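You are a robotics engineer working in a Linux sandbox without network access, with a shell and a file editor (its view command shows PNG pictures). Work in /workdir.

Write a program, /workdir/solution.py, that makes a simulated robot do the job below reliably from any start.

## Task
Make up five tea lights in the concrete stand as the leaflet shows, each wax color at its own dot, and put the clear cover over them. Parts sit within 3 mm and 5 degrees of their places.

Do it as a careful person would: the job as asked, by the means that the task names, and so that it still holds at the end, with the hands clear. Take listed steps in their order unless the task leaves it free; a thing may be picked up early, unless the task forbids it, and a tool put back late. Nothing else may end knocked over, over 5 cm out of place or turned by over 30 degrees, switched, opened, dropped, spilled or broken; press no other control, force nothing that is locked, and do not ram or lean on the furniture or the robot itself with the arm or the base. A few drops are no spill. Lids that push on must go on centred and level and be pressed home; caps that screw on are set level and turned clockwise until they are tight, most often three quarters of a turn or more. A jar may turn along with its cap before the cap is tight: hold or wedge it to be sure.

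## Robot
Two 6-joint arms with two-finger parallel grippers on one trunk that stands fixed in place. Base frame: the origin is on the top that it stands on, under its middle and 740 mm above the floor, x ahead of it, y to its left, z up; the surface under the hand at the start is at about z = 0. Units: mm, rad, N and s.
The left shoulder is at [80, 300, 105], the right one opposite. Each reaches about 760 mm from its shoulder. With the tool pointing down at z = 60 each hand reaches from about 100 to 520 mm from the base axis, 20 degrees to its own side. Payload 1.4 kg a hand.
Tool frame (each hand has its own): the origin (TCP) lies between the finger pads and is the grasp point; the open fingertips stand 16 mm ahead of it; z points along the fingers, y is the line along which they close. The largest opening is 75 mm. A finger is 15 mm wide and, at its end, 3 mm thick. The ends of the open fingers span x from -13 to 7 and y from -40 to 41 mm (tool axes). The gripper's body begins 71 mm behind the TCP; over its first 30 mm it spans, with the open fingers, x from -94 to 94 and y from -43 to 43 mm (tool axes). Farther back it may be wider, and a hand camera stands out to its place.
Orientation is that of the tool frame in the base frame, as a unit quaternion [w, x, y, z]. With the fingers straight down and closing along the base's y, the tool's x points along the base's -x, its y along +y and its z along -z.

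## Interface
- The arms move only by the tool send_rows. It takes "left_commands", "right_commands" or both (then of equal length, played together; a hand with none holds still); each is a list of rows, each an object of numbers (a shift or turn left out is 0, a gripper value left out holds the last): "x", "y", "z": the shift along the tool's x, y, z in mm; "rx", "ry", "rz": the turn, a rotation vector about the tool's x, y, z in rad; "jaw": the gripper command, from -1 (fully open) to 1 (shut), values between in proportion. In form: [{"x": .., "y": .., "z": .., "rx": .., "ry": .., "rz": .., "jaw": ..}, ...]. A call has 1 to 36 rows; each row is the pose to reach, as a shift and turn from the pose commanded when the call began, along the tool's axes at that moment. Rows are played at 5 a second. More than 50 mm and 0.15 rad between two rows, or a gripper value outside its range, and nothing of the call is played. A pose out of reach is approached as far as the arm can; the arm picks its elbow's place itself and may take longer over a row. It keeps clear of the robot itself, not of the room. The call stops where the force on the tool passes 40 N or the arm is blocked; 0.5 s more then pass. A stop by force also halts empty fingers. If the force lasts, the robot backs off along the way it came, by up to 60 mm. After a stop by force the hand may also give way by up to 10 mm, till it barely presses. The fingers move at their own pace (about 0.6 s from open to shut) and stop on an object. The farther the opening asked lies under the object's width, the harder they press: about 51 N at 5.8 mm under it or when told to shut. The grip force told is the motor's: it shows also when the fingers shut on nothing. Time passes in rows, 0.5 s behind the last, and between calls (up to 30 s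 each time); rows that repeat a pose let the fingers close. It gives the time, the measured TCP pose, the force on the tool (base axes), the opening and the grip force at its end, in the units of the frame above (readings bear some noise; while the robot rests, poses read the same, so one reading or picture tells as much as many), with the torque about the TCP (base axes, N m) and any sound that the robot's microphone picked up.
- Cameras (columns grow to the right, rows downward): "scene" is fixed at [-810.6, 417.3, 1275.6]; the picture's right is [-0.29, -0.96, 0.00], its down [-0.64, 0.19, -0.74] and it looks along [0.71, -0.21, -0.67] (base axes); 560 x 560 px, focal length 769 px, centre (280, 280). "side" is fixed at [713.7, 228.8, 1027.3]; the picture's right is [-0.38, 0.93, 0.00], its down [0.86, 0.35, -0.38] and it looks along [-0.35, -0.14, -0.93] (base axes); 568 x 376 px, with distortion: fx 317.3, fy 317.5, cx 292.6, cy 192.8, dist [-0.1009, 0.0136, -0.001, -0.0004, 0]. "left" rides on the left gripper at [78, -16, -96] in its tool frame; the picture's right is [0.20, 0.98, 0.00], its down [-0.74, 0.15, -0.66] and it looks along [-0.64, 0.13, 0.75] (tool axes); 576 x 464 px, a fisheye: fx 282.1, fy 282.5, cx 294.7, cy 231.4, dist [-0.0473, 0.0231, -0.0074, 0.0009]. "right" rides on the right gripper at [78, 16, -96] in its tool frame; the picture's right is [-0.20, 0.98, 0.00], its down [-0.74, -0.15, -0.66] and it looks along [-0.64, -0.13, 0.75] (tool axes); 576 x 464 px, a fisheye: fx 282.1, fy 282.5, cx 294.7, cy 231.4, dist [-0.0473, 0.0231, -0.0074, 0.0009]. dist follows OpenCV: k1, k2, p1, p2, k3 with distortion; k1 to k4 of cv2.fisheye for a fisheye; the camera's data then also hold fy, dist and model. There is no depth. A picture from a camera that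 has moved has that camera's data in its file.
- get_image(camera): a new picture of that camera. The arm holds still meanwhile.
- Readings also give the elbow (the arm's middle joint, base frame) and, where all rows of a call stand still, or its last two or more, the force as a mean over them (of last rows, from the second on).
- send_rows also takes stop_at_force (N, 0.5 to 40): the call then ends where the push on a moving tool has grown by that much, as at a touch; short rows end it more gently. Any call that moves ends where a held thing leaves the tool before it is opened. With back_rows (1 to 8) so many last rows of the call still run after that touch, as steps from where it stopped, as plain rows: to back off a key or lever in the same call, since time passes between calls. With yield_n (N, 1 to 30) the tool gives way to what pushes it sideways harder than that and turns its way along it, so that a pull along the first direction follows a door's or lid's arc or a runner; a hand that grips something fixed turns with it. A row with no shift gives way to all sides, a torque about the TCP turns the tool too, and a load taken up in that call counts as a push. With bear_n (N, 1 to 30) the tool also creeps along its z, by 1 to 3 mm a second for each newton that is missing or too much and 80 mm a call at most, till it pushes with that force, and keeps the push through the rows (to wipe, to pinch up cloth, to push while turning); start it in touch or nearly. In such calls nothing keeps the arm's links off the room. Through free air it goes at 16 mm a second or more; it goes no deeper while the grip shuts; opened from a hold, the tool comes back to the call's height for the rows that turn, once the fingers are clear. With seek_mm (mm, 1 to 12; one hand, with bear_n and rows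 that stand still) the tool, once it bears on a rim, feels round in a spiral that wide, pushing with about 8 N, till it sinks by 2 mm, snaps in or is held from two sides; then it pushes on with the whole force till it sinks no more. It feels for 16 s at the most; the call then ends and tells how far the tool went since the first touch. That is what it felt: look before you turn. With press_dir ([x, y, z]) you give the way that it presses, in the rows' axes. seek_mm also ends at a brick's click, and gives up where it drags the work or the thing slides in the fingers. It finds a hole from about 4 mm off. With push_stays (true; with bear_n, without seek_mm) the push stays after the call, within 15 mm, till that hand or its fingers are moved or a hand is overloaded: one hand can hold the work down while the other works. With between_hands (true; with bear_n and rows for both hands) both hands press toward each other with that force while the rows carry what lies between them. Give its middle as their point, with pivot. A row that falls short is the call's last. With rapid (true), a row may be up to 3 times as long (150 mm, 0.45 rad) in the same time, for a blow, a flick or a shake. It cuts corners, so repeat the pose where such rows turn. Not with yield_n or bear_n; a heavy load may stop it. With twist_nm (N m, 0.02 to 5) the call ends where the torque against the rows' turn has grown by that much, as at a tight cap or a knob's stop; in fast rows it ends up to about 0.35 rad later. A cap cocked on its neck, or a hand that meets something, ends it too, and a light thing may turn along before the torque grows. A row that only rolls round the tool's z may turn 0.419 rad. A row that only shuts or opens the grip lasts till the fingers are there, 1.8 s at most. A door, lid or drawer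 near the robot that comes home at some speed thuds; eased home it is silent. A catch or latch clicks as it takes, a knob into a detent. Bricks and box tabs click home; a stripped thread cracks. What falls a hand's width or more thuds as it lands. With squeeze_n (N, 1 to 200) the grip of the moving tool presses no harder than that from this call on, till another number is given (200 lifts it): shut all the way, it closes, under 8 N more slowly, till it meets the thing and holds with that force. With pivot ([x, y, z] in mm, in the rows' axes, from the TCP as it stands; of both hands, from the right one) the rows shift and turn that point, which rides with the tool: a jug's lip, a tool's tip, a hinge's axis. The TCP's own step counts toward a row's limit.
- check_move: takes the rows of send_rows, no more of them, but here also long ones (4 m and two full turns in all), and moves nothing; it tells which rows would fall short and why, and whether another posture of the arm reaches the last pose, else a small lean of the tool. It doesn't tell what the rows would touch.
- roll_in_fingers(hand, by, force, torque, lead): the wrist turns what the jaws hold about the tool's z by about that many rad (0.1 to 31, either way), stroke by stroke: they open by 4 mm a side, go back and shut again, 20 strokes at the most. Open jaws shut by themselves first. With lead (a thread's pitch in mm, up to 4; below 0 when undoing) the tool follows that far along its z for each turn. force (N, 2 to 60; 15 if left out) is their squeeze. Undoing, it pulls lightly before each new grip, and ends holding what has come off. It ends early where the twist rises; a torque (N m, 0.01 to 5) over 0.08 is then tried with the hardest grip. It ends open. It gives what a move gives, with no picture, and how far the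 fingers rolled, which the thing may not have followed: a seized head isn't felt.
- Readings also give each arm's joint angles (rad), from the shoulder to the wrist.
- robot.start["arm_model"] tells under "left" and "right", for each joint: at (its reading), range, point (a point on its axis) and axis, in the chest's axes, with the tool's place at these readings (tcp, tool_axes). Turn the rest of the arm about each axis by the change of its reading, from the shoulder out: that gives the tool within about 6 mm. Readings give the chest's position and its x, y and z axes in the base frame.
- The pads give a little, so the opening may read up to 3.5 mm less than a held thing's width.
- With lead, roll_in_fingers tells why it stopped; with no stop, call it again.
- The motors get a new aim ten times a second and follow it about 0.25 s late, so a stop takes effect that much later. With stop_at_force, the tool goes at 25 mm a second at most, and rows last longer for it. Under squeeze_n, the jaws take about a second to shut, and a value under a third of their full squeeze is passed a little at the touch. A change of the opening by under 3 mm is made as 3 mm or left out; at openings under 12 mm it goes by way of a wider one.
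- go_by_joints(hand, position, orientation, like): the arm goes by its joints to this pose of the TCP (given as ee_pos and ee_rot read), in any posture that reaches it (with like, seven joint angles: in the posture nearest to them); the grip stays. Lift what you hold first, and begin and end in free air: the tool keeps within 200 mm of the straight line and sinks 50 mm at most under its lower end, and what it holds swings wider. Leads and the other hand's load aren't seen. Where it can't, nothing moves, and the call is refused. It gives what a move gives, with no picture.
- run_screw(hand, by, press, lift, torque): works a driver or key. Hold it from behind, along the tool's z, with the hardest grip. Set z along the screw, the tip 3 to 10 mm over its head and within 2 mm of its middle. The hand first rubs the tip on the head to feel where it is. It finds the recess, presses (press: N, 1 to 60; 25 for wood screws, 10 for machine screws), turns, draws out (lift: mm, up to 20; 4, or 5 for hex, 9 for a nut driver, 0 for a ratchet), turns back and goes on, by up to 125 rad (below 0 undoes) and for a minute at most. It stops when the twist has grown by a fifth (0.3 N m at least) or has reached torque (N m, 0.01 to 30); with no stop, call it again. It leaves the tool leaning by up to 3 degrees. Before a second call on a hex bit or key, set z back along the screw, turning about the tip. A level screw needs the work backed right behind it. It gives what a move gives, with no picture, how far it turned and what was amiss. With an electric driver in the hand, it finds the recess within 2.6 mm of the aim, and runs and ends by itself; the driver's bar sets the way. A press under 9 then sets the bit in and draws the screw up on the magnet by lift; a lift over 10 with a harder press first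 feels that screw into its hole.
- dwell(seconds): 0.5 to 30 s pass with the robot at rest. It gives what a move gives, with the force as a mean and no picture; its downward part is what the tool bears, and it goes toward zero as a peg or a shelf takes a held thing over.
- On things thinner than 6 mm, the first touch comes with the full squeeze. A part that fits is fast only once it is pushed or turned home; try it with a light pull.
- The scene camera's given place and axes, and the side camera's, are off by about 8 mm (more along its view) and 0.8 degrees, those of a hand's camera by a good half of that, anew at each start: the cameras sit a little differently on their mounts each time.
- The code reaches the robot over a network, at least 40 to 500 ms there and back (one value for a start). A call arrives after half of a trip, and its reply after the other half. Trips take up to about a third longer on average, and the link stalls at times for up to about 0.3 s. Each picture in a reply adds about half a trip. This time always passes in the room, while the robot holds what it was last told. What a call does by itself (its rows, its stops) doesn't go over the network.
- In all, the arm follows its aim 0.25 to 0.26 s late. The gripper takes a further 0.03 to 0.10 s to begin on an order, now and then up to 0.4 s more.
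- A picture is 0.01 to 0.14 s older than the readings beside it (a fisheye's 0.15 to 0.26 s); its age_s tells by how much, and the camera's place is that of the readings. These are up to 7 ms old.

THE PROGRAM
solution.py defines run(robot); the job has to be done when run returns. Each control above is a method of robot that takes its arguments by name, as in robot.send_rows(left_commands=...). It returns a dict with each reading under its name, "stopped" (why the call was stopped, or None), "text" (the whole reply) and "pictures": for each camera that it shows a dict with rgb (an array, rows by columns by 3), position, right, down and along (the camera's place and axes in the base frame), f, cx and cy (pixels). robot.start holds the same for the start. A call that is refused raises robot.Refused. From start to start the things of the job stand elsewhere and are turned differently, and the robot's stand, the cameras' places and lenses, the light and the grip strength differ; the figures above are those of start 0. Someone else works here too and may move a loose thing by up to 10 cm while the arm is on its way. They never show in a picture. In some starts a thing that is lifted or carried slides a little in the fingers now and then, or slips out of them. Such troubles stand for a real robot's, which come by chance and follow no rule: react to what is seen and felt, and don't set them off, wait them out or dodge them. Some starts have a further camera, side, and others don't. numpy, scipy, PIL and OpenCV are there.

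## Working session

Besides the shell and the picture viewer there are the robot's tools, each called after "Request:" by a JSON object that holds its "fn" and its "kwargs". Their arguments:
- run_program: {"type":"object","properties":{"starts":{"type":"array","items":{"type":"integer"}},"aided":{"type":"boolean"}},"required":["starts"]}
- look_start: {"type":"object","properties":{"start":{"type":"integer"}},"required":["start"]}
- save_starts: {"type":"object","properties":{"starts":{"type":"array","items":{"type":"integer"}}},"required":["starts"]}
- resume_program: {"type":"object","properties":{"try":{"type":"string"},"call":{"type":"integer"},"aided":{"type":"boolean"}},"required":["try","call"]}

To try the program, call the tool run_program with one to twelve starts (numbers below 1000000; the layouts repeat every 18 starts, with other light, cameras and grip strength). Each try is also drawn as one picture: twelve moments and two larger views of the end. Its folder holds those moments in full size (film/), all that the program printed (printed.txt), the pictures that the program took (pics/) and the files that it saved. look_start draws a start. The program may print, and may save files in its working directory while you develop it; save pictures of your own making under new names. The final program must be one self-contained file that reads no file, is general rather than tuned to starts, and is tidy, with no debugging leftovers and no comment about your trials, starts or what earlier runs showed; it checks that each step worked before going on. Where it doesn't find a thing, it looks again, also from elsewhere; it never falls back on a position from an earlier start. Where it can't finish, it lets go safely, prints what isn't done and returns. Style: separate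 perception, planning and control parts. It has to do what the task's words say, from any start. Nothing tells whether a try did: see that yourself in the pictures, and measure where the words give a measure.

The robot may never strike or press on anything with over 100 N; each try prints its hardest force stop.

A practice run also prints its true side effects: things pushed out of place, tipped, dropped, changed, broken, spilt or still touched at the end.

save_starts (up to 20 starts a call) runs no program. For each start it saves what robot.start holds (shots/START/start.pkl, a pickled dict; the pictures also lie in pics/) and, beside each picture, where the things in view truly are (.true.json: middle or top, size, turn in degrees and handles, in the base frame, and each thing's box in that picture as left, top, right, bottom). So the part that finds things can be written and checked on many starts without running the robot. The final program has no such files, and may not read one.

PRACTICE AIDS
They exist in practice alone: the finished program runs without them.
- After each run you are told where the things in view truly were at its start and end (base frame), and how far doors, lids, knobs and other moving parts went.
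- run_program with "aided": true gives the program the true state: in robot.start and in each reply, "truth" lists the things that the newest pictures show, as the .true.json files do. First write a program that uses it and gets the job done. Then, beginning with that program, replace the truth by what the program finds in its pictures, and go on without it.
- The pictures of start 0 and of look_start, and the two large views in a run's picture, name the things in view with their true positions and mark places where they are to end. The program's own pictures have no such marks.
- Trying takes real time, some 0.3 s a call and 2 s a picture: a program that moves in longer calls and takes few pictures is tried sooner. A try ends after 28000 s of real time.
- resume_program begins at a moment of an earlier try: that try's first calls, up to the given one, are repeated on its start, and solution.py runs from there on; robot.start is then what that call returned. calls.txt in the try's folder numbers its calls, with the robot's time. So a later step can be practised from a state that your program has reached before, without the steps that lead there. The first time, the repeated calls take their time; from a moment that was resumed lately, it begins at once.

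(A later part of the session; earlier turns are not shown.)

```bash
cd /workdir && cat src/s9_job.py src/s5_scene.py src/s5_sight.py
```

```text
from s8_hand import *  # dev
# ======================================================================================
# The job
# ======================================================================================

PATIENCE = 10  # setbacks that each stage of the job may have


class Job:
    def __init__(self, robot):
        start = robot.start
        estimate = Estimate({hand: read_pose(start, hand) for hand in HANDS},
                            {hand: Camera(start["pictures"][hand]) for hand in HANDS})
        self.scene = Scene(start, estimate)
        self.hands = {hand: Hand(robot, hand, self.scene) for hand in HANDS}
        self.tries = Counter()

    def hand(self, name):
        """A hand to work with, with the other one out of its way."""
        self.hands[other(name)].park()
        return self.hands[name]

    def survey(self, interest, count):
        """Looks over the cells of interest with the cameras of the hands."""
        shots = []
        for name, poses in viewpoints(self.scene, HANDS, interest * self.scene.table, count).items():
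            for pose in poses:
                hand = self.hands[name]
                try:
                    self.hand(name).go(pose, None if hand.load else FULL_OPENING)
                except Setback:
                    continue
                shots.append(hand.shoot())
                if hand.load:
                    hand.load.hide(shots[-1].view)
        self.scene.survey(shots)

    def find(self, kinds):
        """Searches for what the map lacks of some kinds: where it was missed, then all over the table."""
        scene = self.scene
        for near, count in ((140.0, 4), (200.0, 6), (None, 22), (None, 12), (None, 12)):
            lacking = [kind for kind in kinds if scene.lacking(kind) > 0]
            missed = [thing for thing in scene.things if thing.kind in lacking and thing.misses >= GONE]
            if lacking and near is None:
                self.survey(0.4**scene.looks, count)
            elif missed:
                self.survey(np.any([norm(CELLS - thing.place) < near for thing in missed], 0) * 1.0, count)

    def fetch(self, kind):
        """Picks up the next part of a kind. Returns the hand, and the spot where it has to change its hold."""
        scene = self.scene
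        self.find(["stand", kind])
        choices = [(thing, pocket) for thing in scene.of_kind(kind) if scene.one("stand")
                   for pocket in ([None] if kind == "cover" else scene.pockets_for(thing))]
        if not choices:
            raise Setback(f"the next {kind} or its place isn't found")
        thing, pocket = min(choices, key=lambda choice: (self.tries[choice[0]] // 2, norm(choice[0].place - scene.one("stand").place)))
        self.tries[thing] += 1
        transfer = plan_cover(scene, thing) if kind == "cover" else plan_transfer(scene, thing, pocket)
        if transfer is None:
            raise Setback(f"a {kind} is out of reach")
        hand = self.hand(transfer.hand)
        (hand.pick_cover if kind == "cover" else hand.pick)(thing, transfer.hold)
        return hand, transfer.spot

    def deliver(self, hand):
        """Puts a hand's load in its place. Returns False if the hand can't get it there."""
        scene = self.scene
        self.find(["stand"])
        for pocket in [] if not scene.one("stand") else [None] if hand.load.kind == "cover" else scene.pockets_for(scene.carried):
            yaw = plan_put(scene, hand.name, hand.held.inverse(), pocket)
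            if yaw is not None:
                self.hand(hand.name)
                hand.put_cover(yaw) if pocket is None else hand.put_in(pocket, yaw)
                return True
        return False

    def set_down(self, hand, spot=None):
        self.hand(hand.name).put_down(plan_set_down(self.scene, hand.name, hand.held.inverse(), spot))

    def advance(self, kind):
        """Moves one part of a kind on: into its place, or to where it can be taken better."""
        hand, spot = next((hand for hand in self.hands.values() if hand.load), None), None
        if hand is None:
            hand, spot = self.fetch(kind)
        else:
            self.tries[hand.load] += 1
        if spot is not None or self.tries[hand.load] > 1 or not self.deliver(hand):
            self.set_down(hand, spot)

    def done(self, kind):
        return self.scene.covered if kind == "cover" else min(self.scene.filled) > LAYERS.index(kind)

    def stage(self, kind):
        setbacks, upset = 0, False
        for _ in range(4 * PATIENCE):
            if self.done(kind) or setbacks > PATIENCE:
                break
            try:
                for hand in self.hands.values() if upset else ():
                    hand.recover()
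                upset = False
                self.advance(kind)
            except Setback as setback:
                print(setback)
                setbacks, upset = setbacks + 1, True
        return self.done(kind)

    def run(self):
        self.find(list(HEIGHT))
        for kind in (*LAYERS, "cover"):
            if not self.stage(kind):
                print(f"Not done: the {kind} stage; parts per pocket: {self.scene.filled}")
                break
        for hand in self.hands.values():
            hand.recover()
            if hand.load:
                self.set_down(hand)
            hand.park()


def run(robot):
    Job(robot).run()
from s4_estimate import *  # dev
# ======================================================================================
# Perception, part 5: the map of the table
# ======================================================================================

LAYERS = ("cup", "wick", "wax")  # what goes into each pocket, in this order
FOUND, ABSENT, UNCLEAR = "found", "absent", "unclear"
GONE = 2  # so many looks in a row must lack a thing
WIDEST = {"cup": 18.0, "wick": 20.0, "wax": 45.0, "stand": 36.0, "cover": 20.0}  # how far off a thing is still known again
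ROUND_FREEDOM = [5.0, 5.0, 2.0, 0.004, 0.004, 0.001]
LONG_FREEDOM = [5.0, 5.0, 5.0, 0.03, 0.03, 0.05]
CELLS = grid(np.arange(-100.0, 860.0, 25.0), np.arange(-700.0, 760.0, 25.0), [0.0])[:, :, 0]


@dataclass
class Shot:
    """A hand camera's view, with the posture that it was taken in."""
    hand: str
    q: np.ndarray
    slack: float
    view: View


class Scene:
    """What is known of the things on the table, and of the parts in the stand."""

    def __init__(self, start, estimate):
        self.estimate = estimate
        self.things = []
        self.lights = [[] for _ in POCKETS]  # the parts in each pocket, from the bottom up
        self.dots = np.zeros((len(POCKETS), len(HUES)))  # votes for the colour of each pocket's dot
        self.carried, self.covered = None, False
        self.open_view, self.busy_view = {}, {}  # what each camera can see, with its hand open or holding a part
        for hand in HANDS:
            picture, tool = start["pictures"][hand], estimate.tool(hand)
            estimate.sight(hand, None, fit_fingers(View(picture, estimate.camera(hand)), tool, start[hand + "_opening"]))
            self.open_view[hand], self.busy_view[hand] = (View(picture, estimate.camera(hand)) for _ in range(2))
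            self.open_view[hand].hide_gripper(estimate.tool(hand), FULL_OPENING)
            self.busy_view[hand].hide_spheres(estimate.tool(hand)([[0.0, 0.0, FINGERTIP]]), [28.0])
            for opening in (0.0, 35.0):
                self.busy_view[hand].hide_gripper(estimate.tool(hand), opening)
        overviews = {name: self._masked(picture, name if name in HANDS else None, FULL_OPENING)
                     for name, picture in start["pictures"].items()}
        self.leaflet = None
        self.place_leaflet(list(overviews.values()))
        self.looks, self.grey_looks = np.zeros(CELLS.shape[:2]), np.zeros(CELLS.shape[:2])
        self.table = self._table_cells(overviews["scene"])

    def _table_cells(self, view):
        """The cells in reach that an overview doesn't show to be off the table."""
        view.hide_leaflet(self.leaflet, 10.0)
        maybe = (~view.shows(CELLS) | is_grey(view, CELLS, 0.3)).astype(np.uint8)
        in_reach = np.min([norm(CELLS - ARM_BASE[hand]) for hand in HANDS], 0) < 800.0
        beside = self.leaflet.local(CELLS)
        return (cv2.dilate(maybe, np.ones((3, 3))) > 0) & in_reach & (leaflet_distance(beside) > 0.0) & (beside[..., 1] < 130.0)

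    def place_leaflet(self, views):
        robot = np.vstack([robot_spheres(hand, self.estimate.joints(hand))[0] for hand in HANDS])
        self.leaflet = find_leaflet(views, robot, self.leaflet)

    def _masked(self, picture, carrier, opening):
        view = View(picture, self.estimate.camera(carrier) if carrier else Camera(picture))
        view.hide_spheres(*mast_spheres())
        for hand in HANDS:
            if hand == carrier:
                view.hide_gripper(self.estimate.tool(hand), opening)
                view.hide_spheres(*column_spheres(hand))
            else:
                centres, radii = robot_spheres(hand, self.estimate.joints(hand))
                view.hide_spheres(centres, radii + 8.0)
        return view

    def shot(self, hand, picture, opening):
        view = self._masked(picture, hand, opening)
        view.hide_leaflet(self.leaflet, 8.0)
        return Shot(hand, self.estimate.q[hand], self.estimate.slack[hand], view)

    # ---- what the map tells

    def of_kind(self, kind):
        """The things of a kind on the table, save those that are missed at their places."""
        return [thing for thing in self.things if thing.kind == kind and thing.misses < GONE]

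    def one(self, kind):
        return next(iter(self.of_kind(kind)), None)

    @property
    def filled(self):
        return [len(parts) for parts in self.lights]

    @property
    def seated(self):
        return [part for parts in self.lights for part in parts]

    def lacking(self, kind):
        """How many more things of a kind there should be on the table."""
        wanted = sum(level <= LAYERS.index(kind) for level in self.filled) if kind in LAYERS else 1
        return wanted - len(self.of_kind(kind)) - (self.carried is not None and self.carried.kind == kind)

    def pocket(self, pocket):
        """Where the next part goes: the middle of the pocket, or of the cup in it."""
        parts = self.lights[pocket]
        return at_height(parts[0].place if parts else self.one("stand").pose([POCKETS[pocket], 0.0, 0.0]), 0.0)

    def pockets_for(self, thing):
        """The pockets that are ready for a part; a wax blank has only the one with its colour."""
        pockets = [pocket for pocket, level in enumerate(self.filled) if level <= LAYERS.index(thing.kind)]
        if thing.kind == "wax":
            blanks = [thing] + [blank for blank in self.of_kind("wax") if blank is not thing]
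            likeness = unit(np.array([blank.votes for blank in blanks])) @ unit(self.dots[pockets]).T
            pockets = [pockets[k] for row, k in zip(*linear_sum_assignment(-likeness)) if row == 0 and likeness[0, k] > 0.3]
        return [pocket for pocket in pockets if self.filled[pocket] == LAYERS.index(thing.kind)]

    def solids(self, without=()):
        """Upright cylinders (x, y, top, radius) and boxes (pose, top) that stand for all but some things."""
        things = [thing for thing in self.things + self.seated if thing not in without]
        cylinders = [(*(thing.place + HEIGHT[thing.kind] * UP), 2.5 if thing.kind == "wick" else RADIUS[thing.kind] + 0.6)
                     for thing in things if thing.kind in RADIUS]
        return np.reshape(cylinders, (-1, 4)), [(thing.pose, HEIGHT[thing.kind]) for thing in things if thing.kind not in RADIUS]

    def room(self, place, without=None):
        """Distance of a place from the nearest known thing."""
        distances = [leaflet_distance(self.leaflet.local(place)) + 10.0, norm(place[:2]) - 45.0]
        for thing in self.things:
            local = thing.pose.local(place)[:2]
            if thing is not without and thing.misses < GONE:
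                distances.append(norm(local) - RADIUS[thing.kind] if thing.kind in RADIUS else box_distance(np.abs(local) - OUTLINE))
        return min(distances)

    def bare_places(self):
        """Places with bare table all round."""
        bare = cv2.erode((self.grey_looks > 0.6 * self.looks).astype(np.uint8), np.ones((3, 3))) > 0
        return [place for place in CELLS[bare] if place[0] > 120.0 and all(bearing(hand, place)[1] > 170.0 for hand in HANDS)]

    # ---- what the hands change

    def take(self, thing):
        self.things.remove(thing)
        self.carried = thing

    def put(self, pose):
        """The carried thing now stands on the table."""
        self.estimate.loosen(self.carried, 3.0, pose)
        self.things.append(self.carried)
        self.carried = None

    def seat(self, pocket):
        """The carried part now sits in a pocket."""
        part = self.estimate.add(self.carried.kind, Pose(self.one("stand").pose.local(self.pocket(pocket))), 1.0)
        part.stand, self.carried = self.one("stand"), None
        self.lights[pocket].append(part)
        self.estimate.loosen(part.stand, 0.3)
        return part

    # ---- what the pictures tell

    def outline(self, kind, pose, eye, thing=None):
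        """The edges of a thing at a pose that other things leave in sight, and their share of them all."""
        local_eye, seated = pose.local(eye), thing is not None and thing.stand is not None
        if kind in RADIUS:
            whole = part_outline(kind, local_eye, seated)
        else:
            whole = stand_outline(local_eye, self.filled) if kind == "stand" else cover_outline(local_eye)
        hiding = [(other.place + HEIGHT[other.kind] * UP, RADIUS[other.kind])
                  for other in self.of_kind("cup") + self.of_kind("wax") if other is not thing]
        if kind != "stand" and not seated and self.one("stand"):
            hiding += [(self.one("stand").pose([along, 0.0, 32.0 if self.seated else 18.0]), 27.0)
                       for along in np.linspace(-100.0, 100.0, 9)]
        part = unhidden(whole, local_eye, [(*pose.local(top), radius) for top, radius in hiding])
        return part, len(part) / max(len(whole), 1)

    def match(self, view, kind, pose, reach, thing=None):
        """Fits a thing within `reach` of a pose. Returns the verdict and the fit."""
        eye = view.camera.pose.p
        distance, height = norm(eye - pose.p), eye[2] - pose.p[2]
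        steep_enough = height > distance * (0.25 if distance < 200.0 else 0.4 if kind in RADIUS else 0.3)
        if distance > (240.0 if pose.p[2] else 380.0 if kind == "wick" else 480.0) or not steep_enough:
            return UNCLEAR, None
        least = 0.45 if kind in RADIUS and thing else 0.55 if kind in RADIUS else 0.14 if thing and distance < 220.0 else 0.3
        outline, share = self.outline(kind, pose, eye, thing)
        if len(outline) < 8 or share * view.shows(pose(outline.points)).mean() < least:
            return UNCLEAR, None
        if kind in RADIUS:
            found = fit(view, outline, search(view, outline, pose, reach), ROUND_FREEDOM)
        else:
            pose = search(view, outline, pose, reach, reach / 250.0)
            found = fit(view, self.outline(kind, pose, eye, thing)[0], pose, LONG_FREEDOM, (4.0, 3.0, 2.0, 1.5))
        found.seen *= share
        if found.seen > least and self._bears_out(view, kind, found, thing is not None):
            mistakable = kind == "stand" and reach > 12.0 and self._ends_there(view, found.pose) < 0.45
            return UNCLEAR if mistakable else FOUND, found
        plain = found.seen > (0.85 if kind in RADIUS else 0.5) and distance < 300.0 and height > 0.55 * distance
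        return ABSENT if plain and found.support < (0.45 if kind in ("cup", "stand") else 0.55) else UNCLEAR, found

    def _ends_there(self, view, pose):
        """How much better the stand's ends fit than they would a pocket farther out, where much else fits as well."""
        margins = []
        for end in (-1.0, 1.0):
            fits = []
            for tried in (pose, pose @ Pose(end * POCKETS[3] * heading(0.0))):
                outline = stand_outline(tried.local(view.camera.pose.p), self.filled)
                fits.append(fit(view, outline[end * outline.points[:, 0] > 74.0], tried, [0.5] * 3 + [0.001] * 3, (2.0,)))
            if min(found.seen for found in fits) > 0.35:
                margins.append(fits[0].support - fits[1].support)
        return min(margins, default=0.0)

    @staticmethod
    def _bears_out(view, kind, found, expected):
        if kind == "wick":
            stem = stem_contrast(view, found.pose)
            return found.support > 0.75 and (stem is None or stem > 0.06)
        if kind in RADIUS and not expected:
            top = found.pose(HEIGHT[kind] * UP)
            around = circle(top, RADIUS[kind] + 8.0, BRIGHT, 16).points
            if colour_votes(view, top, 10.0)[1] != (kind == "wax") or is_grey(view, around, 0.3).mean() < 0.4 * (kind == "cup"):
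                return False
        if kind in RADIUS:
            return found.support > (0.55 if kind == "cup" else 0.7)
        return found.support > (0.6 if kind == "stand" else 0.7) and len(found.outline) > (30 if kind == "stand" else 25)

    def track(self, shot, thing):
        """Looks for a thing at its place, and takes in what is seen."""
        view, estimate = shot.view, self.estimate
        view.camera = estimate.camera(shot.hand)
        scale = norm(view.camera.pose.p - thing.place) / view.camera.focal[0]
        reach = np.clip(3.5 * scale * estimate.doubt(shot.hand, thing) + 2.0, 4.0, WIDEST[thing.kind])
        verdict, found = self.match(view, thing.kind, thing.pose, reach, thing)
        if verdict == FOUND and thing.votes.any() and reach > 12.0:
            votes = colour_votes(view, found.pose(HEIGHT["wax"] * UP), 10.0)[0]
            verdict = FOUND if unit(votes) @ unit(thing.votes) > 0.7 else UNCLEAR
        if verdict == FOUND and not self._take_in(shot, thing, found):
            verdict = UNCLEAR
            if found.support > 0.75 and found.seen > 0.4 and not thing.stand:
                estimate.loosen(thing, 3.0)
                verdict = FOUND if self._take_in(shot, thing, found) else UNCLEAR
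        thing.misses += verdict == ABSENT
        return verdict

    def _take_in(self, shot, thing, found):
        view = shot.view
        if not self.estimate.sight(shot.hand, thing, found, 0.5 if thing.kind in ("cup", "cover") or thing.stand else 0.25):
            return False
        view.camera = self.estimate.camera(shot.hand)
        thing.hits += found.support * (200.0 / norm(view.camera.pose.p - thing.place)) ** 2
        thing.misses = 0
        if thing.kind == "wax":
            thing.votes += colour_votes(view, thing.place + HEIGHT["wax"] * UP, 10.0)[0]
        for pocket, level in enumerate(self.filled if thing.kind == "stand" else []):
            if not level:
                self.dots[pocket] += colour_votes(view, thing.pose([POCKETS[pocket], 0.0, FLOOR]), 5.0)[0]
        return True

    def _enter(self, kind, pose, spread=40.0):
        """Puts a thing on the map. It is taken for the nearest one of its kind that is missed, if there is one."""
        missed = [thing for thing in self.things if thing.kind == kind and thing.misses >= GONE]
        if not missed:
            self.things.append(self.estimate.add(kind, pose, spread))
            return self.things[-1]
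        thing = min(missed, key=lambda thing: norm(thing.place - pose.p))
        self.estimate.loosen(thing, spread, pose)
        thing.votes, thing.hits, thing.misses = 0.0 * thing.votes, 0.0, 0
        return thing

    def discover(self, shot, kind):
        """Adds the things of a kind that a shot shows and the map lacks."""
        view = shot.view
        view.camera = self.estimate.camera(shot.hand)
        if kind == "stand":
            pose, score = stand_place(view)
            for old in [thing for thing in self.things if thing.kind == kind]:
                pose = on_table(*pose.p[:2], old.pose.yaw + wrap(pose.yaw - old.pose.yaw, np.pi))
            verdict, found = self.match(view, kind, pose, 14.0) if score > (0.5 if self.seated else 0.7) else (UNCLEAR, None)
            if verdict == FOUND and found.support > 0.78:
                self._take_in(shot, self._enter(kind, found.pose), found)
            return
        for place in wax_places(view) if kind == "wax" else ring_places(view, kind):
            near = norm(place - view.camera.pose.p) < 400.0 and self.table[norm(CELLS - place) < 30.0].any()
            if near and self.room(place, self.one("cover")) > RADIUS[kind] - 5.0:
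                verdict, found = self.match(view, kind, Pose(place), 6.0 if kind == "wax" else 2.0)
                if verdict == FOUND:
                    self._take_in(shot, self._enter(kind, found.pose), found)

    def replay(self, shots):
        """Goes through shots with each arm's posture recalled, and then returns to the present ones."""
        estimate = self.estimate
        present = {hand: (estimate.q[hand], estimate.slack[hand]) for hand in HANDS}
        for shot in shots:
            estimate.recall(shot.hand, shot.q, shot.slack)
            yield shot
            shot.view.shed()
        for hand in HANDS:
            estimate.recall(hand, *present[hand])

    def update(self, shot):
        """Tracks all things in a shot, the easiest first. Returns the verdict on each."""
        order = ("stand", "wax", "wick", "cup", "cover")
        verdicts = {thing: self.track(shot, thing) for thing in sorted(self.things, key=lambda thing: order.index(thing.kind))}
        if self.one("stand"):
            verdicts.update({part: self.track(shot, part) for part in self.seated if part.kind != "wick"})
        return verdicts

    def observe(self, shot):
        """Tracks what is on the map and adds what it lacks. Returns the verdict on each thing."""
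        verdicts = self.update(shot)
        for kind in ("stand", *LAYERS):
            if self.lacking(kind) > 0 and (kind == "stand" or self.one("stand")):
                self.discover(shot, kind)
        return verdicts

    def survey(self, shots):
        """Fills the map from shots. Stand and wax, which can't be mistaken, first settle the arms' errors."""
        for kinds in (("stand",), ("wax",), ("cup", "wick")):
            kinds = [kind for kind in kinds if self.lacking(kind) > 0]
            for shot in self.replay(shots if kinds else []):
                self.update(shot)
                for kind in kinds:
                    if kind != "stand" or self.lacking(kind):
                        self.discover(shot, kind)
        if self.lacking("cover"):
            missed = [thing for thing in self.things if thing.kind == "cover" and len(shots) < 10]
            area = (missed[0].place, 260.0) if missed else (CELLS[self.table].mean(0), 520.0)
            pose, score = cover_place([shot.view for shot in shots], *area)
            if score > 0.2:
                self._enter("cover", pose, 6.0)
        tally = Counter()
        for shot in self.replay(shots):
            for thing, verdict in self.update(shot).items():
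                tally[thing] += (verdict == FOUND) - (verdict == ABSENT)
            shown = shows_well(shot.view, shot.view.camera, CELLS)
            self.looks += shown
            self.grey_looks += shown & is_grey(shot.view, CELLS, 0.55)
        self.things = [thing for thing in self.things if tally[thing] >= 0 or thing.kind == "stand"]
        for kind in LAYERS:
            for thing in sorted(self.of_kind(kind), key=lambda thing: thing.hits)[:max(-self.lacking(kind), 0)]:
                self.things.remove(thing)
from s5_scene import *  # dev
# ======================================================================================
# Perception, part 6: parts in the fingers and in the stand
# ======================================================================================

PADS = Pose(R=turn(0, np.pi / 2))  # takes the tool frame to one in which the pads lie level
SLIP_FREEDOM = [4.0, 4.0, 0.4, 0.01, 0.01, 0.15]


@dataclass(eq=False)
class Load:
    """A part in the fingers. Its foot's pose is kept in the frame of the hand's camera."""
    kind: str
    seen: Pose

    def fit(self, view, seat, reach, swing):
        """Fits a round part that may have slid between the pads. The fit's pose is in the camera's frame."""
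        view = view.through(PADS @ seat)
        pose = view.camera.pose @ self.seen
        pose = search(view, part_outline(self.kind, pose.local(view.camera.pose.p)), pose, reach, swing)
        found = fit(view, part_outline(self.kind, pose.local(view.camera.pose.p)), pose, SLIP_FREEDOM)
        found.pose = view.camera.pose.inverse() @ found.pose
        return found

    def hide(self, view):
        """Masks the part in a view of its hand's camera."""
        if self.kind in RADIUS:
            foot = circle(0.0 * UP, RADIUS[self.kind] + 1.0, BRIGHT, 24).points
            top = foot * (0.2 if self.kind == "wick" else 1.0) + HEIGHT[self.kind] * UP
            view.hide_hull((view.camera.pose @ self.seen)(np.vstack([foot, top])), 3)
```

```bash
cd /workdir && cat src/s3_edges.py src/s3_find.py; cat exp/dev.py exp/rec.py build.py
```

```text
from s2_pictures import *  # dev
# ======================================================================================
# Perception, part 2: outlines of the parts, and their fit to the edges in a picture
# ======================================================================================

BRIGHT, DARK, COLOURED, SHINY = range(4)  # how the inner side of an edge differs from the outer; shiny: in any way


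@dataclass
class Outline:
    """Points on edges, in a thing's own frame. Seen from the camera, the inner side is on their left."""
    points: np.ndarray
    tangents: np.ndarray
    look: np.ndarray
    group: np.ndarray

    def __add__(self, other):
        return Outline(np.vstack([self.points, other.points]), np.vstack([self.tangents, other.tangents]),
                       np.r_[self.look, other.look], np.r_[self.group, other.group + self.group.max(initial=0) + 1])

    def __getitem__(self, chosen):
        return Outline(self.points[chosen], self.tangents[chosen], self.look[chosen], self.group[chosen])

    def __len__(self):
        return len(self.points)


def circle(centre, radius, look, count=40):
    angles = np.arange(count) * 2 * np.pi / count
    return Outline(centre + radius * heading(angles), heading(angles + np.pi / 2), np.full(count, look), np.zeros(count, int))


def lines(starts, ends, look, step, inset=2.0):
    """Straight edges, each a group of its own, leaving out `inset` at their ends."""
    outline = circle(UP, 0.0, look, 0)
    for start, end in zip(np.asarray(starts, float), np.asarray(ends, float)):
        length = norm(end - start)
        if length > 2 * inset:
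            count = int((length - 2 * inset) / step) + 1
            points = start + np.outer(inset + (np.arange(count) + 0.5) * (length - 2 * inset) / count, unit(end - start))
            outline += Outline(points, np.tile(unit(end - start), (count, 1)), np.full(count, look), np.zeros(count, int))
    return outline


def rectangle(half, z):
    return np.c_[np.array([[1, 1], [-1, 1], [-1, -1], [1, -1]]) * half, np.full(4, z)]


def unhidden(outline, eye, cylinders):
    """The part of an outline that no upright cylinder (x, y, top, radius) hides."""
    seen = np.ones(len(outline), bool)
    start = outline.points
    for *centre, top, radius in cylinders:
        way = ((eye - start) * (top - start[:, 2:]) / (eye[2] - start[:, 2:]))[:, :2]
        share = np.clip(((centre - start[:, :2]) * way).sum(1) / ((way**2).sum(1) + 1e-9), 0.0, 1.0)
        seen &= (start[:, 2] >= top) | (norm(start[:, :2] + share[:, None] * way - centre) > radius)
    return outline[seen]


def part_outline(kind, eye, seated=False):
    """The telling edges of a cup, wick or wax blank, where their rounded rims show them."""
    if kind == "cup":
        return circle(21.5 * UP, 20.5, SHINY)
    if kind == "wick":
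        return unhidden(circle(0.6 * UP, 7.1, BRIGHT, 24), eye, [(0.0, 0.0, HEIGHT[kind], 2.0)])
    upper, lower = circle(18.8 * UP, 17.95, COLOURED), circle(UP, 17.7, COLOURED)
    facing = unit(lower.points[:, :2]) @ eye[:2] - RADIUS[kind]
    if seated:
        return upper[facing < 0.0]
    return upper[facing < 0.0] + lower[facing > 0.0] + circle(19.35 * UP, 2.0, DARK, 12)


def stand_outline(eye, filled):
    """The stand's edges, and those of its pockets, of which some may be `filled`."""
    block, ledge, foot = rectangle(BLOCK, HEIGHT["stand"]), rectangle(OUTLINE - 0.3, LEDGE - 0.3), rectangle(OUTLINE, 0.3)
    outline = circle(UP, 0.0, BRIGHT, 0)
    for k in range(4):
        outward = unit(np.cross(block[k] - block[k - 1], UP))
        lean = (eye - block[k]) @ outward / (eye[2] - block[k, 2])
        step = 3.0 if k % 2 == 0 else 4.5
        if lean < 0.05:
            rim = block if lean < -0.3 else ledge
            outline += lines([rim[k - 1]], [rim[k]], BRIGHT, step)
        elif lean > 0.2:
            outline += lines([block[k - 1]], [block[k]], BRIGHT, step) + lines([foot[k - 1]], [foot[k]], SHINY, 2 * step)
    for along, level in zip(POCKETS, filled):
        outline += circle([along, 0.0, HEIGHT["stand"] - 1.0], POCKET_RADIUS, DARK, 24)
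        if not level:
            dot = circle([along, 0.0, FLOOR], DOT_RADIUS, COLOURED, 20)
            at_rim = dot.points + (eye - dot.points) * (HEIGHT["stand"] - FLOOR) / (eye[2] - FLOOR)
            outline += dot[norm(at_rim[:, :2] - [along, 0.0]) < POCKET_RADIUS - 2.5]
    cups = [(along, 0.0, FLOOR + HEIGHT["cup"], RADIUS["cup"] + 0.7) for along, level in zip(POCKETS, filled) if level]
    return unhidden(outline, eye, cups)


def cover_outline(eye):
    """The clear cover shows sharp edges only where a wall faces the camera."""
    top = rectangle(OUTLINE - 0.3, HEIGHT["cover"])
    near = [k for k in range(4) if (eye - top[k]) @ unit(np.cross(top[k] - top[k - 1], UP)) > 0.12 * (eye[2] - top[k, 2])]
    return lines(np.roll(top, 1, 0)[near], top[near], BRIGHT, 3.0, 4.0)


def finger_outline(opening):
    one, other = ((FINGER + [0.0, opening / 2, 0.0]) * [1, side, 1] for side in (-1, 1))
    one[0], other[0] = (0.7 * finger[0] + 0.3 * finger[1] for finger in (one, other))
    return lines(one[:-1], one[1:], DARK, 3.5, 0.9) + lines(other[1:], other[:-1], DARK, 3.5, 0.9)


@dataclass
class Fit:
    """A fitted pose, the edges that bear it out, and the shares of the outline seen and borne out."""
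    pose: Pose
    outline: Outline
    pixels: np.ndarray
    normals: np.ndarray
    seen: float
    support: float


def projected(view, outline, pose):
    """An outline's pixels, its outward normals there and how the pixels move as the pose is nudged."""
    points = pose(outline.points)
    pixels = view.camera.project(points)
    shifts = np.stack([view.camera.project(points + 0.01 * axis) - pixels for axis in np.eye(3)], -1) / 0.01
    along = (shifts @ (outline.tangents @ pose.R.T)[..., None])[..., 0]
    turns = np.cross((points - pose.p)[:, None], shifts)
    return pixels, unit(along[:, ::-1] * [-1.0, 1.0]), np.concatenate([shifts, turns], -1)


def edge_strength(look, brightening, colouring):
    """How well the rise of brightness and of colourfulness, outward across an edge, suits its look."""
    shiny = np.maximum(np.maximum(-brightening, 0.7 * brightening), -colouring)
    return np.select([look == BRIGHT, look == DARK, look == COLOURED], [-brightening, brightening, -colouring], shiny)


def search(view, outline, pose, reach, swing=0.0):
    """The pose, shifted level by up to `reach` and turned by up to `swing`, that suits the edges best."""
    outline = outline[::len(outline) // 160 + 1]
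    pixels, normals, moves = projected(view, outline, pose)
    steps = [np.linspace(-limit, limit, 2 * min(int(limit * np.median(norm(moves[..., k])) / 1.6 + 0.9), most) + 1)
             for k, limit, most in ((0, reach, 25), (1, reach, 25), (5, swing, 8))]
    steps = grid(*steps).reshape(-1, 3)
    shifted = pixels + np.einsum("npk,sk->snp", moves[..., [0, 1, 5]], steps)

    def strengths(outward):
        slopes = view.colours(shifted + outward * normals, view.slopes)
        return edge_strength(outline.look, (slopes[..., :2] * normals).sum(-1), (slopes[..., 2:] * normals).sum(-1))

    scores = strengths(0.0).mean(1) - 0.06 * (steps[:, :2] ** 2).sum(1) / reach**2
    if (outline.look == SHINY).all():
        scores -= 0.7 * strengths(4.0).mean(1)
    x, y, yaw = steps[scores.argmax()]
    return pose.nudged(np.array([x, y, 0.0, 0.0, 0.0, yaw]))


def edge_offsets(view, outline, pixels, normals, reach):
    """How far along each normal the strongest fitting edge (of shiny things, the outermost) lies, and which are distinct."""
    offsets = np.arange(-reach - 2.0, reach + 2.01, 0.5)
    along = np.linspace(-0.8, 0.8, 3)[:, None, None, None] * normals[:, None, ::-1] * [-1.0, 1.0]
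    layers = view.colours(pixels[:, None] + offsets[:, None] * normals[:, None] + along, view.layers).mean(0)
    rise = gaussian_filter1d(layers, 1.5, axis=1, order=1)[:, 3:-3] * 2.0
    strength = edge_strength(outline.look[:, None], rise[..., 0], rise[..., 1])
    least = 0.8 + 0.02 * layers[..., 0].mean(1)
    inner = strength[:, 1:-1]
    crests = (inner >= np.maximum(strength[:, :-2], strength[:, 2:])) & (inner > np.maximum(least, 0.3 * inner.max(1))[:, None])
    outermost = (crests * np.arange(inner.shape[1])).argmax(1)
    rows, peak = np.arange(len(pixels)), np.where(outline.look == SHINY, outermost, inner.argmax(1)) + 1
    before, at, after = (strength[rows, peak + k] for k in (-1, 0, 1))
    distinct = (at >= np.maximum(before, after)) & (at > least)
    between = np.clip(0.25 * (before - after) / (before - 2 * at + after - 1e-6), -0.5, 0.5)
    return offsets[peak + 3] + between, distinct


def fit(view, outline, pose, spread, reaches=(3.0, 2.0, 1.5)):
    """Fits a pose that is near already; `spread` tells how free its three shifts and three turns are."""
    whole = max(len(outline), 1)
    outline = outline[view.shows(pose(outline.points))]
    if len(outline) < 6:
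        return Fit(pose, outline[:0], np.zeros((0, 2)), np.zeros((0, 2)), 0.0, 0.0)
    step = np.zeros(6)
    for reach in reaches:
        pixels, normals, moves = projected(view, outline, pose.nudged(step))
        offsets, distinct = edge_offsets(view, outline, pixels, normals, reach)
        slopes = np.einsum("np,npk->nk", normals, moves)
        change = np.zeros(6)
        for scale in (reach / 2, reach / 3, 0.5):
            weights = distinct / (1 + ((offsets - slopes @ change) / scale) ** 2) / 0.7**2
            change = np.linalg.solve(slopes.T @ (slopes * weights[:, None]) + np.diag(1 / np.square(spread)),
                                     slopes.T @ (weights * offsets) - step / np.square(spread))
        step = step + change
    good = distinct & (np.abs(offsets - slopes @ change) < 1.0)
    return Fit(pose.nudged(step), outline[good], (pixels + offsets[:, None] * normals)[good], normals[good],
               len(outline) / whole, good.mean())


def fit_fingers(view, tool, opening):
    """Fits the hand's own fingers, which show how its camera sits on it."""
    outline = finger_outline(opening)
    fits = [fit(view, outline, search(view, outline, tool.shifted(rise * UP), 14.0), [5.0] * 3 + [0.007] * 3)
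            for rise in np.arange(-16.0, 16.1, 2.0)]
    return max(fits, key=lambda found: found.support)
from s3_edges import *  # dev
# ======================================================================================
# Perception, part 3: where in a picture there may be parts
# ======================================================================================


def hue_of(colours):
    """Hue in degrees and saturation."""
    hsv = cv2.cvtColor(np.asarray(colours, np.float32).reshape(-1, 1, 3), cv2.COLOR_RGB2HSV).reshape(np.shape(colours))
    return hsv[..., 0], hsv[..., 1]


def colour_votes(view, centre, radius):
    """How much a level ring looks like each wax colour, and whether it plainly has one of them.

    Shade shifts the hues, so it counts little.
    """
    points = circle(centre, radius, BRIGHT, 16).points
    points = points[view.shows(points)]
    if len(points) < 4:
        return np.zeros(len(HUES)), False
    colours = view.colours(view.camera.project(points), view.balanced)
    hue, saturation = hue_of(colours)
    likeness = (saturation[:, None] > 0.17) * np.exp(-(wrap(hue[:, None] - list(HUES.values()), 360.0) / 25.0) ** 2)
    light = np.minimum(colours.max(-1) / (2.0 * view.table_colour.mean()), 1.0)
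    return light**2 @ likeness / 16, (likeness > 0.45).mean(0).max() > 0.7


def is_grey(view, points, darkest):
    """Which points look like the table."""
    colours = view.colours(view.camera.project(points), view.balanced) / view.table_colour.mean()
    return (np.ptp(colours, axis=-1) < 0.25 * colours.max(-1)) & (colours.min(-1) > darkest) & (colours.max(-1) < 1.7)


def shows_well(view, camera, points):
    """Where small things would be found, by a camera that has the view's clear parts."""
    local = camera.pose.local(points)
    near = (norm(local) < 370.0) & (camera.pose.p[2] > 0.48 * norm(local)) & (local[..., 2] > 0.0)
    return near & (view.colours(camera.pixels(local), view.well_clear) > 0)


def overhead(view, height, step, centre=None, half=330.0):
    """A level grid of points, their pixels, and which of them the view shows from well above."""
    eye = view.camera.pose.p
    centre = eye if centre is None else centre
    points = grid(*(np.arange(-half, half, step, dtype=np.float32) + np.float32(middle) for middle in centre[:2]), [height])[:, :, 0]
    local = view.camera.pose.local(points)
    pixels = view.camera.pixels(local)
    steep = eye[2] - height > 0.36 * norm(local)
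    return points, pixels, steep & (local[..., 2] > 1.0) & (view.colours(pixels, view.clear) > 0)


def peaks(scores, least, apart):
    return (scores > least) & (scores >= cv2.dilate(scores, np.ones((apart, apart), np.uint8)))


def ring_places(view, kind):
    """Places, the likeliest first, where a cup's shiny rim or a wick's bright disc may be.

    Slopes are complex numbers here; squaring them makes rising and falling edges count alike.
    """
    step, height, power, width = (1.6, HEIGHT["cup"], 2, 2.0) if kind == "cup" else (1.1, 0.6, 1, 1.1)
    points, pixels, shown = overhead(view, height, step, half=260 * step)
    brightness = cv2.GaussianBlur(view.colours(pixels, view.layers)[..., 0], (0, 0), 0.75)
    slopes = np.dstack(np.gradient(brightness)) @ np.array([1.0, 1.0j], np.complex64)
    slopes = (-slopes * shown / (np.abs(slopes) + 0.4 + 0.02 * brightness)) ** power
    offsets = grid(*[np.arange(-16, 17) * step] * 2) @ [1.0, 1.0j]
    ring = np.exp(-((np.abs(offsets) - RADIUS[kind] - 0.3) / width) ** 2)
    ring = ring / ring.sum() * np.exp(1.0j * power * np.angle(offsets))
    scores = cv2.filter2D(slopes.real, -1, ring.real) + cv2.filter2D(slopes.imag, -1, ring.imag)
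    best = peaks(scores, 0.34 if kind == "cup" else 0.3, 11)
    return points[best][np.argsort(-scores[best])] * [1, 1, 0]


def wax_places(view):
    """Places of coloured patches that are about as large as a wax blank."""
    hue, saturation = hue_of(cv2.GaussianBlur(view.balanced, (0, 0), 1.0))
    places = []
    for value in HUES.values():
        mask = (np.abs(wrap(hue - value, 360.0)) < 18.0) & (saturation > 0.2) & (view.layers[..., 1] > 14.0) & (view.clear > 0)
        _, _, stats, centres = cv2.connectedComponentsWithStats(mask.astype(np.uint8))
        for area, centre in zip(stats[1:, cv2.CC_STAT_AREA], centres[1:]):
            place = view.camera.on_plane(centre, HEIGHT["wax"] / 2)
            distance = norm(place - view.camera.pose.p)
            if distance < 480.0 and 14.0 < np.sqrt(area / np.pi) * distance / view.camera.focal[0] < 26.0:
                places.append(at_height(place, 0.0))
    return places


def stem_contrast(view, pose):
    """How much a wick's stem stands out from what is beside it, or None where the view can't tell."""
    stem = pose(np.outer(np.arange(6.0, 29.0, 1.5), UP))
    pixels = view.camera.project(stem)
    off_disc = norm(view.camera.on_plane(pixels, pose.p[2]) - pose.p) > RADIUS["wick"] + 2.0
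    chosen = off_disc & view.shows(stem)
    if chosen.sum() < 4:
        return None
    across = unit(pixels[-1] - pixels[0])[::-1] * [-1.0, 1.0]
    width = 1.5 + 2.0 * view.camera.focal[0] / norm(pose.p - view.camera.pose.p)
    offsets = np.arange(-2.0, 2.1, 0.5)[:, None] + [-width, 0.0, width]
    light = view.colours(pixels[chosen] + offsets[..., None, None] * across, view.layers)[..., 0]
    return np.median(light[:, 1] / np.maximum(light[:, 0], light[:, 2]), 1).max() - 1.0


def best_slab(points, evidence, step):
    """Pose and score of the stand-sized rectangle that best stands out in a map of evidence."""
    size = evidence.shape[0]
    inner, outer = (tuple(int(2 * (half + rim) / step) // 2 * 2 + 1 for half in OUTLINE[::-1]) for rim in (-2.0, 14.0))
    best = (-np.inf, None)
    for yaw in np.arange(0.0, 180.0, 3.0):
        turned = cv2.getRotationMatrix2D((size / 2, size / 2), -yaw, 1.0)
        image = cv2.warpAffine(evidence.astype(np.float32), turned, (size, size))
        within, around = (cv2.boxFilter(image, -1, box, normalize=False, borderType=cv2.BORDER_CONSTANT) for box in (inner, outer))
        scores = within / np.prod(inner) - (around - within) / (np.prod(outer) - np.prod(inner))
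        _, score, _, cell = cv2.minMaxLoc(scores)
        if score > best[0]:
            column, row = cv2.invertAffineTransform(turned) @ [*cell, 1.0]
            best = (score, on_table(*(points[0, 0, :2] + step * np.array([row, column])), np.radians(yaw)))
    return best[::-1]


def stand_place(view):
    """The likeliest pose of the pale stand in a view."""
    points, pixels, shown = overhead(view, HEIGHT["stand"] - 2.0, 3.0, half=420.0)
    pale = view.colours(pixels, view.balanced).max(-1) / view.table_colour.mean()
    return best_slab(points, shown * np.clip((pale - 1.45) * 3.0, -1.0, 1.0), 3.0)


def cover_place(views, centre, half):
    """The likeliest pose of the cover, by the blue-green tint that it gives the table in several views.

    A place on its footprint has the tint behind it both at the height of its foot and at that of its top.
    """
    total = weight = 0.0
    for view in views:
        smooth, tints = cv2.GaussianBlur(view.raw.astype(np.float32), (0, 0), 1.5), []
        for height in (3.0, HEIGHT["cover"] - 3.0):
            points, pixels, shown = overhead(view, height, 3.0, centre, half)
            colours = view.colours(pixels, smooth) + 4.0
            tint, light = np.log(colours[..., 1:].mean(-1) / colours[..., 0]), colours.mean(-1) / view.table_colour.mean()
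            shown &= (light > 0.5) & (light < 1.8) & (np.ptp(colours, axis=-1) < 0.25 * colours.max(-1))
            tints.append(np.where(shown, np.clip((tint - np.median(tint[shown] if shown.any() else 0.0)) / 0.04, -0.5, 1.0), np.inf))
        least = np.minimum(*tints)
        sure = np.where(np.isfinite(np.maximum(*tints)) | (least < 0.3), 1.0, 0.3 * np.isfinite(least))
        nearness = sure * (200.0 / norm(points - view.camera.pose.p)) ** 2
        total, weight = total + nearness * np.minimum(least, 1.0), weight + nearness
    return best_slab(points, total / (weight + 0.1), 3.0) if views else (None, 0.0)
import pickle, time, sys, traceback, os
class Recorder:
    """dev only: records replies (without pixels), the call stack and the program's beliefs"""
    def __init__(s, robot): s._r = robot; s.start = robot.start; s.Refused = robot.Refused; s.log = []; s.job = None
    def __getattr__(s, name):
        f = getattr(s._r, name)
        def call(**k):
            stack = []; fr = sys._getframe(1)
            while fr and fr.f_code.co_name != 'run': stack.append(fr.f_code.co_name); fr = fr.f_back
            if s.log and s.job: s.log[-1]['after'] = belief(s.job)
            t = time.time(); r = f(**k)
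            slim = {n: v for n, v in r.items() if n not in ('pictures', 'text')}
            slim['pictures'] = {c: {n: v for n, v in p.items() if n != 'rgb'} for c, p in r.get('pictures', {}).items()}
            s.log.append(dict(name=name, args=k, reply=slim, tag='/'.join(stack[::-1]), t=t, dt=time.time() - t, cpu=time.process_time(), text=r.get('text', '') if r.get('stopped') else '')); return r
        return call
    def save(s): pickle.dump((s.start, s.log), open('rec.pkl', 'wb'))
def belief(job):
    sc = job.scene; e = sc.estimate; P = lambda T: (T.p, T.R)
    return dict(tool={h: P(e.tool(h)) for h in HANDS}, cam={h: P(e.camera(h).pose) for h in HANDS}, filled=list(sc.filled), leaflet=P(sc.leaflet),
                things=[(t.kind, list(HUES)[t.votes.argmax()] if t.kind == 'wax' else None, np.r_[t.place[:2], t.pose.yaw], t.hits, t.misses) for t in sc.things],
                seated=[(t.kind, P(t.pose), e.mean[t.state].copy(), t.hits, t.misses) for t in sc.seated], doubt={h: job.hands[h].arm.doubt for h in HANDS},
                load=next(((h.load.kind, P(h.load.seen)) for h in job.hands.values() if h.load), None), opening={h: job.hands[h].arm.opening for h in HANDS})
_run, _init = run, Job.__init__
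def run(robot):
    robot = Recorder(robot)
    def init(job, r): _init(job, r); robot.job = job
    Job.__init__ = init
    import builtins; globals()['print'] = lambda *a, **k: builtins.print(f'#{len(robot.log)}', *a, **k)
    t = time.time()
    try: _run(robot)
    except Exception: traceback.print_exc(limit=-4, file=sys.stdout)
    finally:
        if robot.log and robot.job: robot.log[-1]['after'] = belief(robot.job)
        robot.save(); import resource
        print(f'[{len(robot.log)} calls {time.time() - t:.0f}s cpu {time.process_time():.0f}s {resource.getrusage(0).ru_maxrss >> 10}MB {os.uname().nodename[:6]}]')
import pickle, time
class Recorder:
    """dev only: records replies (without pixels) next to the pictures that the runner saves"""
    def __init__(s, robot): s._r = robot; s.start = robot.start; s.Refused = robot.Refused; s.log = []; s.tag = ''
    def __getattr__(s, name):
        f = getattr(s._r, name)
        def call(**k):
            t = time.time(); r = f(**k)
            slim = {n: v for n, v in r.items() if n not in ('pictures', 'text')}
            slim['pictures'] = {c: {n: v for n, v in p.items() if n != 'rgb'} for c, p in r.get('pictures', {}).items()}
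            s.log.append(dict(name=name, args=k, reply=slim, tag=s.tag, t=t, dt=time.time() - t, text=r.get('text', '') if r.get('stopped') or name == 'check_move' else '')); return r
        return call
    def save(s): pickle.dump((s.start, s.log), open('rec.pkl', 'wb'))
"""build.py [extra files] : concatenates src modules (and experiment files) into solution.py"""
import sys, glob, re
args = sys.argv[1:]
out = 'solution.py'
if args and args[0] == '-o': out = args[1]; args = args[2:]
if args and args[0] == '--only': files = args[1:]
else: files = sorted(glob.glob('src/s*.py')) + args
parts = []
for f in files:
    text = ''.join(l for l in open(f) if not (l.rstrip().endswith('# dev') and (l.startswith('from s') or not args)))
    parts.append(text.strip('\n') + '\n')
open(out, 'w').write('\n\n'.join(parts))
print(out, sum(p.count('\n') for p in parts), 'lines')
```

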